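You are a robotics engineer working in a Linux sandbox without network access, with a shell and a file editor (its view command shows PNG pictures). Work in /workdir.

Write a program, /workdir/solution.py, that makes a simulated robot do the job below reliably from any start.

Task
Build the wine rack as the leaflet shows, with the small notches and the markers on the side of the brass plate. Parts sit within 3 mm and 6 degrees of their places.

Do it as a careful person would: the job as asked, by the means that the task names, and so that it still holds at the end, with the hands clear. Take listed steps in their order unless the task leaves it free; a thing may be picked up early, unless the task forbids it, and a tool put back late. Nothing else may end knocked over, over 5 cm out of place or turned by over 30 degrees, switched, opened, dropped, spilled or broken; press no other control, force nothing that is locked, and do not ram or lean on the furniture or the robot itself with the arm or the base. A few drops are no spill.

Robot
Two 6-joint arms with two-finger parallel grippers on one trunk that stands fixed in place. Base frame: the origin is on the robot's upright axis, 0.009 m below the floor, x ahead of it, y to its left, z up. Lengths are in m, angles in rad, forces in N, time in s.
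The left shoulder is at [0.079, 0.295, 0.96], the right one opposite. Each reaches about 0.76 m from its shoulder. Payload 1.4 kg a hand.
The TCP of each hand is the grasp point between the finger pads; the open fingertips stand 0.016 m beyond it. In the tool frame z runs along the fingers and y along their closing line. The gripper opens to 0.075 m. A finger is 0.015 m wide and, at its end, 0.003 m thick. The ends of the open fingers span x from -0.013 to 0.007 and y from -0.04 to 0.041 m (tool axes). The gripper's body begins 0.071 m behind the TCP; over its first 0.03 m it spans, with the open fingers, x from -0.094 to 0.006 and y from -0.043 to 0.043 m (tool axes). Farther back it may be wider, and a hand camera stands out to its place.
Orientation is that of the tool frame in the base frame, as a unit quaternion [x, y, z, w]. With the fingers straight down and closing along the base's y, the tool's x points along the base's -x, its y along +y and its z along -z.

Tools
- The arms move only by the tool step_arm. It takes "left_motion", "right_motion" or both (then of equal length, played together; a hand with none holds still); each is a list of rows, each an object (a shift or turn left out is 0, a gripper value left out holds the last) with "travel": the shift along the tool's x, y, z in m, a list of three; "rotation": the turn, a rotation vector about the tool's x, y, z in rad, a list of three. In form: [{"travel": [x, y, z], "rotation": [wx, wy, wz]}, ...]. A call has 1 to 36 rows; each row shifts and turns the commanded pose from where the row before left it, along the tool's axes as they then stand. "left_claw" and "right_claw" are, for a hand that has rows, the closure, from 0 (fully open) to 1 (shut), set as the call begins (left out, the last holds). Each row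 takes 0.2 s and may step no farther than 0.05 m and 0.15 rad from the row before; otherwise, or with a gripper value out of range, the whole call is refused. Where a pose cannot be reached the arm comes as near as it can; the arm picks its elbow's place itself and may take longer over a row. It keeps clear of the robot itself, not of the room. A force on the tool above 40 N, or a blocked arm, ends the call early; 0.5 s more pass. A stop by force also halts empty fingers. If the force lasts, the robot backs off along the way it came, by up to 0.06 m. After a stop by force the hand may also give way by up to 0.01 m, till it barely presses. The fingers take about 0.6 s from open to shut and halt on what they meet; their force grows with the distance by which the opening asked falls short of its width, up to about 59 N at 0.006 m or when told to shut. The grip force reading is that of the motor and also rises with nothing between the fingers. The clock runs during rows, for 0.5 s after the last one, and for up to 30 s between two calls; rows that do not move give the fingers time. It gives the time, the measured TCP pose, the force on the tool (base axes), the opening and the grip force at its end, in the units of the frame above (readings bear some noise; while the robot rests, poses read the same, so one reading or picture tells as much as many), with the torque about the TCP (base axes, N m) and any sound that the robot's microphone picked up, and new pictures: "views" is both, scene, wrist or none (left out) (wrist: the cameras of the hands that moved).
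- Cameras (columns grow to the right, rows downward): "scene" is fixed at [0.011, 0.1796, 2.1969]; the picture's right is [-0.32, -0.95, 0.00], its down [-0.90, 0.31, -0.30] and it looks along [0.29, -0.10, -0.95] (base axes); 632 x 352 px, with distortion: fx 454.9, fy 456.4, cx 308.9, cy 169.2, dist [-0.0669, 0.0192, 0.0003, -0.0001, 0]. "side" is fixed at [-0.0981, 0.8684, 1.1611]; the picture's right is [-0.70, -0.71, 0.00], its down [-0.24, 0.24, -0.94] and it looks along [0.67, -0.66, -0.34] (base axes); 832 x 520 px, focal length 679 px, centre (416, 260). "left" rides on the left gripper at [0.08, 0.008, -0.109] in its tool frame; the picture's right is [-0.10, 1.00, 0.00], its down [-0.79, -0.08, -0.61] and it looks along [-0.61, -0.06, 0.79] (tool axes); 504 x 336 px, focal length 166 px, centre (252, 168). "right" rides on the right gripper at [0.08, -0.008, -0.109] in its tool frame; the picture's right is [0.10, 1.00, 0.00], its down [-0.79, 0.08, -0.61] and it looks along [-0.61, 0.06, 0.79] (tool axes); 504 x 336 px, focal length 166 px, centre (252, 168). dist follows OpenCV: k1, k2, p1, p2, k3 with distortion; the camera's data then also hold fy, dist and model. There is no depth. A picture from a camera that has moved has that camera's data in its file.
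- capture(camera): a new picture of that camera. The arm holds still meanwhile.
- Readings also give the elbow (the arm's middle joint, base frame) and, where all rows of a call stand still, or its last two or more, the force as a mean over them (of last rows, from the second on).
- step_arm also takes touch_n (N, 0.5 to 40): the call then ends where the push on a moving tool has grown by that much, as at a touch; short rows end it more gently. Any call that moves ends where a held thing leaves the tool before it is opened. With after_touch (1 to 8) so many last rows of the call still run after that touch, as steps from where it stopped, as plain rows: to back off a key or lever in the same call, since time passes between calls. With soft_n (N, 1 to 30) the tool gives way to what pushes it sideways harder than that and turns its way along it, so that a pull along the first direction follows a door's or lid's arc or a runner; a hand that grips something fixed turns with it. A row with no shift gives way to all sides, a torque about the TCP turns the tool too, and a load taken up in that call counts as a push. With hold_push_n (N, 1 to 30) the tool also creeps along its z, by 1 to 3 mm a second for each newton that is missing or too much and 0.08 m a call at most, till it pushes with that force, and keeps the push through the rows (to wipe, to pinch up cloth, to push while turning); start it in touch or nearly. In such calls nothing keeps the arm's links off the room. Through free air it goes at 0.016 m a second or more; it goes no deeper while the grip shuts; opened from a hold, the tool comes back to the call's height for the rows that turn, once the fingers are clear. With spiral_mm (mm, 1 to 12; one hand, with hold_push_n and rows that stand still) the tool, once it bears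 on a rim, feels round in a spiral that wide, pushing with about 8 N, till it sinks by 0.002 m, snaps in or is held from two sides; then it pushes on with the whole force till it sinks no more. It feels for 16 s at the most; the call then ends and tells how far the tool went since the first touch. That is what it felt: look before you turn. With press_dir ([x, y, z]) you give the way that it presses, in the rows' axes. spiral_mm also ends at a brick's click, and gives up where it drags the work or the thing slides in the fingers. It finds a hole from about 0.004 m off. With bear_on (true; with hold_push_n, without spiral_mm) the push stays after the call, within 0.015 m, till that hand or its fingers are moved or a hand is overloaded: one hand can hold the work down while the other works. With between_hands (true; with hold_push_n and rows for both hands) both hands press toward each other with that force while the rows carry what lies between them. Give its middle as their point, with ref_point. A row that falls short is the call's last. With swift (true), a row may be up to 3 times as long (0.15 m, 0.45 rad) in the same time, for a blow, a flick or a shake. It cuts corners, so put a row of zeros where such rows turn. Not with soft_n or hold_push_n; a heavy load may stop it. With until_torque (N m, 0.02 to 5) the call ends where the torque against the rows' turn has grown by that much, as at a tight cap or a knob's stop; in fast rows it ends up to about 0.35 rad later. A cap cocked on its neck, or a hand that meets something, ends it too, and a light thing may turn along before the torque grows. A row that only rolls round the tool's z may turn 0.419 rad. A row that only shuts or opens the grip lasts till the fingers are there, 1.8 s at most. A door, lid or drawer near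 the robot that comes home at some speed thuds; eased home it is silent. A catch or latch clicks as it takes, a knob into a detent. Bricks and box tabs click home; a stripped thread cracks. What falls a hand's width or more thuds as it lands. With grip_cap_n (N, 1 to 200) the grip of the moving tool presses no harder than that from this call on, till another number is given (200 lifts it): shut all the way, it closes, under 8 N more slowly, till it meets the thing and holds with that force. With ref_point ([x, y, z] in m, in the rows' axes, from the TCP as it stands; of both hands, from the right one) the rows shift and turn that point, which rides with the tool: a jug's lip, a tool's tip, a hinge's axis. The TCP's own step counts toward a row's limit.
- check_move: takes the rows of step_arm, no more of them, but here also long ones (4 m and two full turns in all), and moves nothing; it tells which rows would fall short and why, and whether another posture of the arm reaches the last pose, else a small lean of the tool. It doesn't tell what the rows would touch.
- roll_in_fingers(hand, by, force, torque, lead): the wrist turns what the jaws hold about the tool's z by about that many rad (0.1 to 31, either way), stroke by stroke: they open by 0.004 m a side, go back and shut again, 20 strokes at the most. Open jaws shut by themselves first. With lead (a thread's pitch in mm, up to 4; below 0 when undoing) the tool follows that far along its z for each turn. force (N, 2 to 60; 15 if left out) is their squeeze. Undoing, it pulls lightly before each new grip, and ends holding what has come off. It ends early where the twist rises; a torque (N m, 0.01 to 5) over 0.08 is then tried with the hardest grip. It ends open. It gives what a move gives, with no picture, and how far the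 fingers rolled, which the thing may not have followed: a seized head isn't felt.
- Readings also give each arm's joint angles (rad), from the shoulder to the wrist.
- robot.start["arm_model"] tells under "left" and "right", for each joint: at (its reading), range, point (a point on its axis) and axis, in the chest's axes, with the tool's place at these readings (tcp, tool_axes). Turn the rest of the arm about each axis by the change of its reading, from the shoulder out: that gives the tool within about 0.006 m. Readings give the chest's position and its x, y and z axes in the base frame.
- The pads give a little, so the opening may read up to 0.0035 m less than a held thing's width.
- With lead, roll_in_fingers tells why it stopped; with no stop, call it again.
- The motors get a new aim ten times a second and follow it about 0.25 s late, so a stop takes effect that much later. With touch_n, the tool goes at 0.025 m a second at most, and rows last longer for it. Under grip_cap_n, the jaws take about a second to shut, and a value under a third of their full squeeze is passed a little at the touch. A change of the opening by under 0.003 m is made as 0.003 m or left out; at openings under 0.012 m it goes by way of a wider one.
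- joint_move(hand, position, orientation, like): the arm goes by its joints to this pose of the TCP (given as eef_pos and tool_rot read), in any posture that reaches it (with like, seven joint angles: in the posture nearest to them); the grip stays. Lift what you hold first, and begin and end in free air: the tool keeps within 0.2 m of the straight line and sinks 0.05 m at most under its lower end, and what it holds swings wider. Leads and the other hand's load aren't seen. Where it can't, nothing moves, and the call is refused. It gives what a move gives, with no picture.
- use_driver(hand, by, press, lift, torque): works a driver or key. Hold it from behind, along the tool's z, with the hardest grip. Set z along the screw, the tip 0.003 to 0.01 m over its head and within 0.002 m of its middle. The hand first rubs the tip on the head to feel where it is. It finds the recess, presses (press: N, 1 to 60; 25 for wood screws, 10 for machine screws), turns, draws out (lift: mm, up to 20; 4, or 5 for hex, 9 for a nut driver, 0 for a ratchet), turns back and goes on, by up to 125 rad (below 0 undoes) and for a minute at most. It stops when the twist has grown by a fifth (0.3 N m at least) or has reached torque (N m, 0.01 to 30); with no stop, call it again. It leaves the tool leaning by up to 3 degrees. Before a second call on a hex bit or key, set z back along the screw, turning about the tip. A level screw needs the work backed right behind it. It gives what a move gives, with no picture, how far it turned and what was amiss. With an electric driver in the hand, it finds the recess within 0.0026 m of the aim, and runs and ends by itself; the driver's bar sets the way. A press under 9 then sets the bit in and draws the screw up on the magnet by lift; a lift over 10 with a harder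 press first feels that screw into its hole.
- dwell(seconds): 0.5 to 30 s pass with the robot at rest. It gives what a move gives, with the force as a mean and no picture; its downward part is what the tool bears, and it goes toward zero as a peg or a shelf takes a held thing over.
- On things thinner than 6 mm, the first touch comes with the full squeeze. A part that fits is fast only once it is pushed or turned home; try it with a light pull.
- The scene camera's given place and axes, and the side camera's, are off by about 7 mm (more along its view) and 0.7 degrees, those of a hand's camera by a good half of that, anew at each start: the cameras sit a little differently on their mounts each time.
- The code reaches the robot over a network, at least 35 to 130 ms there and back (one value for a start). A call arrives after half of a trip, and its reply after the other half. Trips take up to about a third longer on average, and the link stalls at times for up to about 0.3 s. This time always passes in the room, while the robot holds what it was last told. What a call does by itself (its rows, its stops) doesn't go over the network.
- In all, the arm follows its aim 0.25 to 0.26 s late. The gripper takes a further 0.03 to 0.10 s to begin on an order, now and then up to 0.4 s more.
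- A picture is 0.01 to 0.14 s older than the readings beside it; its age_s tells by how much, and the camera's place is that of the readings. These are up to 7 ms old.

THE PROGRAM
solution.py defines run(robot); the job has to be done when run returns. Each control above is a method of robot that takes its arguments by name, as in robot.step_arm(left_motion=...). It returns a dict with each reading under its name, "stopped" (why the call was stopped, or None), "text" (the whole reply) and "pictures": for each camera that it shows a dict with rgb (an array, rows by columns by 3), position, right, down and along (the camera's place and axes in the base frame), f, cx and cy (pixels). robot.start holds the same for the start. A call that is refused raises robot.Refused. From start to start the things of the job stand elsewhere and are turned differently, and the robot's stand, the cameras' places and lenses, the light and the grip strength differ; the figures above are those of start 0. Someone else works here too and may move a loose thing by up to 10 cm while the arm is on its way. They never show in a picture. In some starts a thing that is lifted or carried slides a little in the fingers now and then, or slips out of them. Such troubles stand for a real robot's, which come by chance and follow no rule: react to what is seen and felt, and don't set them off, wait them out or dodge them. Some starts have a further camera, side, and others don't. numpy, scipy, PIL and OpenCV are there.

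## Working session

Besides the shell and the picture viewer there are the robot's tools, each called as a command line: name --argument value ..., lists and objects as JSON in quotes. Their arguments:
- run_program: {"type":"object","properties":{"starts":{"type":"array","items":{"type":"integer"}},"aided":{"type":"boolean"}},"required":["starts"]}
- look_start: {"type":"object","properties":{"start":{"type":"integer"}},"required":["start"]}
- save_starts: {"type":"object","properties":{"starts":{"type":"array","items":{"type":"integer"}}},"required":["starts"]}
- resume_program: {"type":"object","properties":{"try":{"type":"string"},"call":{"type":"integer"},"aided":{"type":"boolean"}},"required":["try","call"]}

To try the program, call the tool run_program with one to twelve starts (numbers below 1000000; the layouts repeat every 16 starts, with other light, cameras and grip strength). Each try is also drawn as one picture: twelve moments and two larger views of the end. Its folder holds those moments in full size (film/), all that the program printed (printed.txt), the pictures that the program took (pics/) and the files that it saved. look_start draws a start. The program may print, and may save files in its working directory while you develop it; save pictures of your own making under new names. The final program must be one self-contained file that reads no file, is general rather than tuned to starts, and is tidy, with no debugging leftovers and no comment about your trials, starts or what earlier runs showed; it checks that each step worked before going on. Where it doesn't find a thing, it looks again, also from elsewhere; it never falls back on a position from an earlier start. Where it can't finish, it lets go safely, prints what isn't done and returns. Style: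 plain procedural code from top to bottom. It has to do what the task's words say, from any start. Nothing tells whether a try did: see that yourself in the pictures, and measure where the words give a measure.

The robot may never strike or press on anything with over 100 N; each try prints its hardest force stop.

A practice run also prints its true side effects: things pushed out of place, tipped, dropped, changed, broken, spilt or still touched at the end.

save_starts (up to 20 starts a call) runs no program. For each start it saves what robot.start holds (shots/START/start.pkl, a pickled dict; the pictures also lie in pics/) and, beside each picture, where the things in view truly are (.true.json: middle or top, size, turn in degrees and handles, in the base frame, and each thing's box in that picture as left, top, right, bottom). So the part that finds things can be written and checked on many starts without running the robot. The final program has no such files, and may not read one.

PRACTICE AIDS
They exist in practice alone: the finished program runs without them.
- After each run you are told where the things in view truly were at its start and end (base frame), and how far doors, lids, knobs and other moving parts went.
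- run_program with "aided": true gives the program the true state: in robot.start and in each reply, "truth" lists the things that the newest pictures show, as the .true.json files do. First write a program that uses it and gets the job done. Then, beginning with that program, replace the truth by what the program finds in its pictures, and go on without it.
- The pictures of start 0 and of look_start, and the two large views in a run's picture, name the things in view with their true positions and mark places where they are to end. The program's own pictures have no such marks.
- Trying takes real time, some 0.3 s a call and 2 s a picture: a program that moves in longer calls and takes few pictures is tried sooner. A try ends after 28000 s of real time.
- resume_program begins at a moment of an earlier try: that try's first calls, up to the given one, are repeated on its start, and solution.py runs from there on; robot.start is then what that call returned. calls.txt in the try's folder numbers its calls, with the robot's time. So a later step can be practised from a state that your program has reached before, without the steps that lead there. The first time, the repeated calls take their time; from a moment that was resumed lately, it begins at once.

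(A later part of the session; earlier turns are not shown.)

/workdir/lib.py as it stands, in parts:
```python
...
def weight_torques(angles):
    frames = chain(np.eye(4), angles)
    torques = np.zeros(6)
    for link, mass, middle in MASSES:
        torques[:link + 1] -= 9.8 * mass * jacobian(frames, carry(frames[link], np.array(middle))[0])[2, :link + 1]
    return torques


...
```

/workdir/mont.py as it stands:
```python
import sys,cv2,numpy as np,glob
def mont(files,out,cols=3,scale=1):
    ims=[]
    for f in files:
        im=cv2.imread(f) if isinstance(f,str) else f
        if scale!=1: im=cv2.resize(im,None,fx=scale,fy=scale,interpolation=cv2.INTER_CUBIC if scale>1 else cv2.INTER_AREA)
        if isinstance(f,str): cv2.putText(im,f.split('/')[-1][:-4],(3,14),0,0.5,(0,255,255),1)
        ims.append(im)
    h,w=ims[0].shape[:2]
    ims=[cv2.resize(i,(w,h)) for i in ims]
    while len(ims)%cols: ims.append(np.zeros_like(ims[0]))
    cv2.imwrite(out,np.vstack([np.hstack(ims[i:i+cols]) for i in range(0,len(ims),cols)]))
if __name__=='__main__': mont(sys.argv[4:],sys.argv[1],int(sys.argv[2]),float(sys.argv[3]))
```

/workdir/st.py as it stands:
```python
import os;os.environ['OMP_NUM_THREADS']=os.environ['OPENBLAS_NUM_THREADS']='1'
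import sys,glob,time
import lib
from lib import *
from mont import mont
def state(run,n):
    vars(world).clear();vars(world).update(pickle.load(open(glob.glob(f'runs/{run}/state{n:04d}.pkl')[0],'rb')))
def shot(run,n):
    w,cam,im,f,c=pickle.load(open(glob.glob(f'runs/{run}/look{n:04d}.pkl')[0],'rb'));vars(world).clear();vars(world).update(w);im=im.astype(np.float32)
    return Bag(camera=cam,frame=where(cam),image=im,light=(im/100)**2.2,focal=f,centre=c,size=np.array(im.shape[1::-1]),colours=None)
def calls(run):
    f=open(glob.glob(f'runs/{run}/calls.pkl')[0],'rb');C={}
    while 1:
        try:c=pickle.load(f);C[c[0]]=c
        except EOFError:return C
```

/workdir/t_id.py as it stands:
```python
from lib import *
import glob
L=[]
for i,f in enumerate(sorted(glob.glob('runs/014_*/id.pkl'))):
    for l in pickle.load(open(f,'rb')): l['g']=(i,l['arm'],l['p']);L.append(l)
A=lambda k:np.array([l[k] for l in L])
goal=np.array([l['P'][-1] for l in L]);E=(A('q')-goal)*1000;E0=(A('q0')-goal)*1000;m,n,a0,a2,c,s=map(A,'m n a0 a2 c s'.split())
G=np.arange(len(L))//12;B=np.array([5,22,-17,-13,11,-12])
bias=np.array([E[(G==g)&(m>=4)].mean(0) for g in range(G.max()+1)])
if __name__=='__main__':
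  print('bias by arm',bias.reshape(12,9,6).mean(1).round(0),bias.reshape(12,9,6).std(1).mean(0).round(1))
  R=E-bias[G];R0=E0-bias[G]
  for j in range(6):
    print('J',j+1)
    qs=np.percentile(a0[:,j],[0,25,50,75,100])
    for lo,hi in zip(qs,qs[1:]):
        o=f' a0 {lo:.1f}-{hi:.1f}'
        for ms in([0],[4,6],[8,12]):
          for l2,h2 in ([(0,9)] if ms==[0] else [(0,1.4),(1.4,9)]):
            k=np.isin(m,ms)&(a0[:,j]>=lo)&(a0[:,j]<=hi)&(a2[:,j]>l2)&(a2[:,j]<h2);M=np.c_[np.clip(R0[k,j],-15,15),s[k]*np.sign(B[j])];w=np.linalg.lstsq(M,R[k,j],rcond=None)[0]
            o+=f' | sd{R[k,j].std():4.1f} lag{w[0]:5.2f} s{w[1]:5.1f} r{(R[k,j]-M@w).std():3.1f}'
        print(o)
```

```bash
cd /workdir; cat runs/016_start16/log.txt | cut -c1-130
```

```text
[234] STATE real 0s cpu 0s
[234] MOVE neck2 right slot 1.324 [0.322 0.112 0.751]
[240]    settle 4.5 [  6. -18.   7.   9.   3.  -4.]
[243]    settle 1.5 [  1. -10.   8.   1.   2.   2.]
[244] grip neck2 0.0235
[247]    held neck2 s59 m0.85 t0.90 [15.3  0.1 27.8] [-0.528  0.002 -0.849]
[250]    held neck2 s59 m0.78 t0.81 [15.4  0.1 27.6] [-0.529  0.003 -0.849]
[251]    settle 4.1 [ 1. 12.  4. -3. -5. -0.]
[253]    held neck2 s58 m0.82 t0.80 [15.3  0.1 27.7] [-0.524  0.004 -0.852]
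[254]    settle 4.2 [-0. 10.  6. -4. -5. -1.]
[255]    settle 4.5 [-0.  8.  2.  5. -1.  2.]
[256]    settle 3.2 [-0.  2.  1.  9. -1.  2.]
[257]    settle 1.1 [-1.  2. -2.  5.  1.  3.]
[257] above [ 1.2 -1.2 18.9 -6.3 -6.7  2.4]
[258] nodded [-0.1  0.8 13.   2.8  2.4  3.7]
[259] eased [ 1.6  0.  11.6 -3.1 -4.3  0.5]
[261]    held neck2 s58 m0.83 t0.82 [15.4  0.1 27.6] [-0.523  0.005 -0.852]
[262]    settle 2.9 [ 2. 10.  1. -2. -0. -4.]
[263]    settle 0.8 [-1. -0.  2.  0.  1.  3.]
[263] above [ 1.5 -1.4 19.1 -8.8 -9.5  3.3]
[264] nodded [ 1.8 -1.  18.3 -8.4 -8.9  4.4]
[265] eased [ 2.5 -1.6 13.5 -5.5 -4.9 -1. ]
[267]    held neck2 s58 m0.84 t0.81 [15.4  0.1 27.7] [-0.523  0.006 -0.852]
[268]    settle 0.9 [ 1.  5. -6.  3. -1. -2.]
[268] above [ 2.6 -2.  18.7 -8.  -8.1 -0.7]
[269] nodded [ 2.5 -1.7 17.7 -6.7 -7.  -0.1]
[270] eased [ 0.9 -1.4 13.2 -9.3 -9.7  1.6]
[272]    held neck2 s57 m0.83 t0.81 [15.3  0.1 27.8] [-0.523  0.006 -0.852]
[273]    settle 2.5 [ 2.  1. 11. -9. -1. -1.]
[273] above [ 0.8  0.1 16.6 -7.5 -7.   0.3]
[274] nodded [ 0.4 -0.2 15.7 -5.9 -5.3 -0.7]
[275] eased [  1.9  -1.9  14.5  -8.5 -10.5   1.1]
[277]    held neck2 s57 m0.82 t0.81 [15.3  0.1 27.8] [-0.524  0.007 -0.852]
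[278]    settle 1.3 [-1. -3. -3.  5.  2.  3.]
[278] above [  2.   -2.5  21.7 -10.2 -12.1   1.8]
[279] nodded [ 1.9 -1.4 19.4 -6.9 -8.9  3.6]
[280] eased [  2.6  -3.9  17.6 -13.3 -11.3  -1.8]
[281] eased [  3.5  -3.6  17.8 -11.5 -15.   -0.5]
[285]    held neck2 s58 m0.84 t0.80 [15.2  0.1 27.9] [-0.524  0.007 -0.852]
[285] pressed 3 [ 0.5  0.1 10.9  2.4  0.7 -1. ]
[286] eased [ 1.5 -0.1 11.2  0.6 -3.6 -1.1]
[290]    held neck2 s59 m0.85 t0.83 [15.   0.1 28.2] [-0.517  0.006 -0.856]
[290] pressed 6 [ 0.8  0.3  0.1  4.8 -3.3 -1.6]
[294] MOUNTED neck2 [ 0.   0.2  0.1  2.8 -1.9 -0.2] 0.8679
[294] STATE real 134s cpu 4s
[294] MOVE red18 left slot 0.9679 [0.322 0.112 0.766]
[301]    settle 7.6 [ -9.   6.  -2.  -4. -24.   6.]
[302]    settle 4 [ -1.  11.  10. -13.  -6.   1.]
[305]    settle 0.9 [-1.  2. -0. -1. -3. -1.]
[306] grip red18 0.0299
[309]    held red18 s16 m0.72 t0.48 [ 3.1  0.1 20.3] [-0.125 -0.001 -0.992]
[313]    held red18 s16 m0.68 t0.39 [ 2.9  0.  20. ] [-0.12  -0.002 -0.993]
[314]    settle 3.4 [ 6.  9.  1. -6.  7. -2.]
[316]    held red18 s16 m0.63 t0.33 [ 2.8 -0.  19.8] [-0.118 -0.001 -0.993]
[317]    settle 1.7 [  2.   8. -10.   4.  -1.  -1.]
[318]    settle 1.6 [ 0.  3.  4. -3. -1. -1.]
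[318] above [ -1.4  -1.5  29.1 -11.   11.5  -1.4]
[319] nodded [ 1.   0.8 22.9  1.7 -3.2 -2. ]
[320] eased [ 2.5  0.8 16.3  2.6 -8.8 -2. ]
[321] eased [ 1.4  1.1  6.4 -2.7 -2.  -0.6]
[325]    held red18 s16 m0.66 t0.15 [ 2.5 -0.  19.6] [-0.118 -0.    -0.993]
[325] pressed 3 [ 0.7  0.3  2.5 -2.  -2.1 -4.9]
[326] eased [ 0.4  0.5  0.6 -2.1 -0.7  1.5]
[330]    held red18 s16 m0.69 t0.10 [ 2.4  0.  19.5] [-0.117 -0.001 -0.993]
[330] pressed 6 [ 1.   0.2 -1.4 -4.5 -2.3 -2.8]
[334] MOUNTED red18 [ 0.8  0.3 -1.3 -3.6  2.4 -3.2] 0.7774
[334] STATE real 231s cpu 6s
[334] MOVE post13 right slot 1.021 [0.491 0.02  0.791]
[340]    settle 9.8 [  8.  -7.  -3.  -5.  26. -22.]
[341]    settle 3.2 [  3.   5.   0.  -9.   6. -11.]
[344]    settle 3.3 [ 4. -1. -7.  1.  1. -6.]
[345]    settle 2.6 [-1.  0. -7.  2. -3. -0.]
[346] grip post13 0.0224
[349]    held post13 s42 m0.83 t0.74 [24.2  0.2 34.3] [-0.531 -0.001 -0.847]
[352]    held post13 s42 m0.85 t0.69 [24.1  0.2 34.4] [-0.531 -0.    -0.847]
[353]    settle 5.7 [-2. -7. 23. -6.  3.  5.]
[355]    held post13 s42 m0.83 t0.48 [24.1  0.2 34.3] [-0.532 -0.    -0.846]
[356]    settle 1.5 [-3. -1. -3.  3.  0. -1.]
[357]    settle 1 [ 2. -1.  3. -3. -1. -1.]
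[357] above [ 1.9 -0.4 19.3 -9.  -8.6  0.9]
[358] nodded [ 0.2  0.7 12.2  0.1  1.1 -0. ]
[359] eased [ 0.8 -1.4 11.4 -6.3  0.5  1.5]
[361]    held post13 s42 m0.84 t0.46 [24.1  0.3 34.3] [-0.536 -0.    -0.844]
[362]    settle 3 [ 1. 14. -1. -3. -4.  2.]
[362] above [ 0.3 -0.7 12.8 -4.   1.5  1.6]
[363] nodded [ 0.1 -0.6 11.9 -2.5  2.8  1.7]
[364] eased [-0.5 -1.3  8.5 -5.  -1.1 -1.5]
[365] eased [ 0.4 -1.   5.5 -1.3 -3.3 -0.3]
[369]    held post13 s42 m0.81 t0.30 [24.3  0.3 34.2] [-0.539 -0.001 -0.842]
[369] pressed 3 [-0.7 -1.   0.4  1.5 -0.   0.3]
[373] MOUNTED post13 [-0.6 -0.8  0.1  3.1  2.   0.2] 0.8815
[373] STATE real 328s cpu 9s
[373] MOVE post14 left slot 0.8695 [0.472 0.236 0.791]
[379]    settle 2.4 [ 4. -2.  4.  4. -3. -3.]
[382]    settle 0.8 [-3. -4.  2. -0.  3.  4.]
[383] grip post14 0.0227
[386]    held post14 s37 m0.91 t0.76 [11.7  0.  39.4] [-0.278 -0.001 -0.961]
[389]    held post14 s38 m0.90 t0.56 [11.8  0.1 39.3] [-0.279 -0.001 -0.96 ]
[390]    settle 1.5 [ -1. -10.  11.  -4.   2.  -1.]
[392]    held post14 s38 m0.90 t0.41 [11.9  0.1 39.3] [-0.279 -0.001 -0.96 ]
[393]    settle 0.8 [ 0. -3.  4. -1.  1. -0.]
[393] above [-1.8  0.1 20.2  2.7 15.5  0.1]
[394] nodded [-0.1 -0.4 11.4  0.2 -0.9  1.7]
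[395] eased [-0.1 -0.9  0.4 -2.6 -9.3 -2.6]
[396] eased [-0.4  0.1  0.1 -1.6 -4.6 -3.5]
[400]   doubt 0 ['top9 o-4 s33 m0.51 t0.28']
[400]   doubt 1 ['top9 o5 s27 m0.20 t0.41']
[400]    held post14 s38 m0.92 t0.42 [11.9  0.1 39.3] [-0.278 -0.001 -0.96 ]
[400] pressed 3 [-0.3  0.4  0.7 -3.8 -3.9 -4.6]
[404]   doubt 0 ['top9 o7 s39 m0.07 t0.60']
[404]   doubt 1 ['top9 o0 s43 m0.22 t0.61']
[404]   doubt 2 ['top9 o0 s44 m0.21 t0.55']
[404] MOUNTED post14 [-0.2  0.3  0.4 -2.2 -3.3 -1.4] 0.8965
[404] STATE real 396s cpu 12s
[404] MOVE post10 right slot 0.8351 [0.331 0.005 0.791]
[410]    settle 3.2 [-0. -3. -7.  6. 11. -2.]
[412]   doubt 0 ['base0 o4 s13 m0.39 t0.40']
[413]    settle 4.5 [ 3. -1. -9. -1.  1. -4.]
[414]    settle 2 [ 1.  1.  9. -9.  0.  2.]
[415] grip post10 0.0224
[418]   doubt 0 ['base0 o-5 s23 m0.52 t0.35']
[418]   doubt 1 ['base0 o-1 s23 m0.51 t0.35']
[418]   doubt 2 ['base0 o1 s51 m0.32 t0.30', 'neck2 o-3 s20 m0.02 t0.00', 'bott6 o-4 s11 m0.07 t0.11', 'post13 o-4 s34 m0.08 t0.06
[418]    held post10 s36 m0.84 t0.79 [ 9.4  0.3 37.3] [-0.273 -0.004 -0.962]
[421]    held post10 s36 m0.83 t0.45 [ 9.5  0.2 37.4] [-0.273 -0.004 -0.962]
[422]    settle 1.4 [ 1. -7.  7. -0. -4. -4.]
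[424]    held post10 s36 m0.82 t0.43 [ 9.6  0.2 37.4] [-0.274 -0.004 -0.962]
[425]    settle 2.1 [-1.  2.  7. -4.  1.  4.]
[425] above [-0.9 -0.3 17.2 -9.7  5.8  2.8]
[426] nodded [ 0.4  1.3 11.1  3.1 -2.6  3. ]
[427] eased [-0.1  1.4  3.4  6.3 -2.8  2.6]
[428] eased [-0.3  0.8  0.8  2.6 -2.3 -0.3]
[432]    held post10 s36 m0.76 t0.45 [ 9.7  0.2 37.4] [-0.273 -0.004 -0.962]
[432] pressed 3 [-0.   1.1  0.6 -0.3  1.5 -2.1]
[436] MOUNTED post10 [-0.1  0.7 -0.   1.2 -1.  -0.6] 0.8746
[436] STATE real 476s cpu 16s
```

```bash
cd /workdir && cat > t_id3.py <<'EOF'
from t_id import *
R=E-bias[G];W=np.array([weight_torques(g) for g in goal]);Wg=W[::12];Q=goal[::12]
print('W',W.min(0),W.max(0))
for j in range(6):
    k=m==0;y=R[k,j]*s[k]*np.sign(B[j]);M=np.c_[a0[k,j]*abs(B[j]),abs(W[k,j]),np.eye(12)[G[k]//9]];w=np.linalg.lstsq(M,y,rcond=None)[0];print(j+1,w[:2],(-w[2:]/w[0]).round(),'per Nm',(-w[1]/w[0]).round(1))
for j in range(6):
    o=[]
    for a in range(12):
        i=slice(9*a,9*a+9);o.append([np.polyfit(x[i,j],bias[i,j],1)[0] if x[i,j].std()>1e-6 else 0 for x in (Q,Wg)]+[np.polyfit(np.arange(9),bias[i,j],1)[0]])
    print(j+1,np.mean(o,0),np.std(o,0))
from st import *
C=calls('016_start16');state('016_start16',234)
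for n,i in((240,1),(251,1),(301,0),(314,0),(340,1),(353,1),(379,0),(390,0),(410,1),(422,1)): print(n,C[n][3][i].round(2),weight_torques(C[n][3][i]).round(1)[1:5])
EOF
python3 t_id3.py;python3 mont.py v/a.png 2 .7 runs/016_start16/look0{404,418,330,369}.jpg
```

```text
W [ 0.     2.714  5.02   0.033 -0.279 -0.01 ] [ 0.    10.685  6.18   1.05   0.246  0.012]
1 [0.132 0.   ] [ 4.  6.  2.  1.  2.  1. -2.  9.  8.  3. -1. -6.] per Nm -0.0
2 [ 0.354 -0.346] [13. 21. 16. 12. 15. 15. 13. 13. 15. 19.  9.  9.] per Nm 1.0
3 [ 0.316 -0.145] [12. 13.  9.  8.  5. 11.  6.  5. 13.  9. -0.  2.] per Nm 0.5
4 [0.285 1.949] [15. 21. 10. 15. 13.  9. 14. 13. 16. 18. 26. 14.] per Nm -6.8
5 [0.281 2.588] [21. 11. 17. 15. 18. 12. 14. 15. 12. 19. 13. 12.] per Nm -9.2
6 [ 0.258 19.285] [11. 16. 16. 12. 12. 14. 11. 16. 12. 13. 10. 12.] per Nm -74.9
1 [-0.752  0.     0.025] [4.649 0.    0.486]
2 [1.415 0.174 0.31 ] [7.01  0.888 0.809]
3 [ 0.744  1.138 -0.145] [4.795 4.48  0.746]
4 [-1.599  1.476 -0.215] [4.687 4.241 0.494]
5 [-5.053  9.815  0.049] [2.32  4.116 0.343]
6 [-0.548 14.159 -0.134] [  1.482 192.432   0.48 ]
240 [ 0.25  0.89 -0.2  -1.24 -0.06 -0.08] [12.3  5.7  1.   0. ]
251 [ 0.93  0.73  0.   -1.18  0.36  0.63] [11.2  5.5  0.9 -0.2]
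301 [ 1.    0.62  0.28 -0.88  0.13  1.16] [ 9.3  4.4  0.2 -0.1]
314 [-0.64  0.46  0.35 -0.85 -0.1  -0.86] [8.5 4.7 0.3 0. ]
340 [ 0.06  0.61  0.26 -1.42 -0.01  0.01] [10.2  5.3  1.   0. ]
353 [ 0.63  0.79 -0.29 -1.07 -0.02 -0.04] [12.1  6.1  1.1  0. ]
379 [ 0.49  0.46  0.46 -1.1  -0.11 -0.39] [8.4 4.7 0.5 0.1]
390 [-0.16  0.63 -0.05 -0.81 -0.01 -0.04] [10.5  5.5  0.6  0. ]
410 [ 0.28  0.41  0.5  -1.07 -0.24 -0.93] [8.  4.6 0.5 0.1]
422 [ 0.84  0.53  0.09 -0.9  -0.    0.02] [9.8 5.5 0.7 0. ]
```

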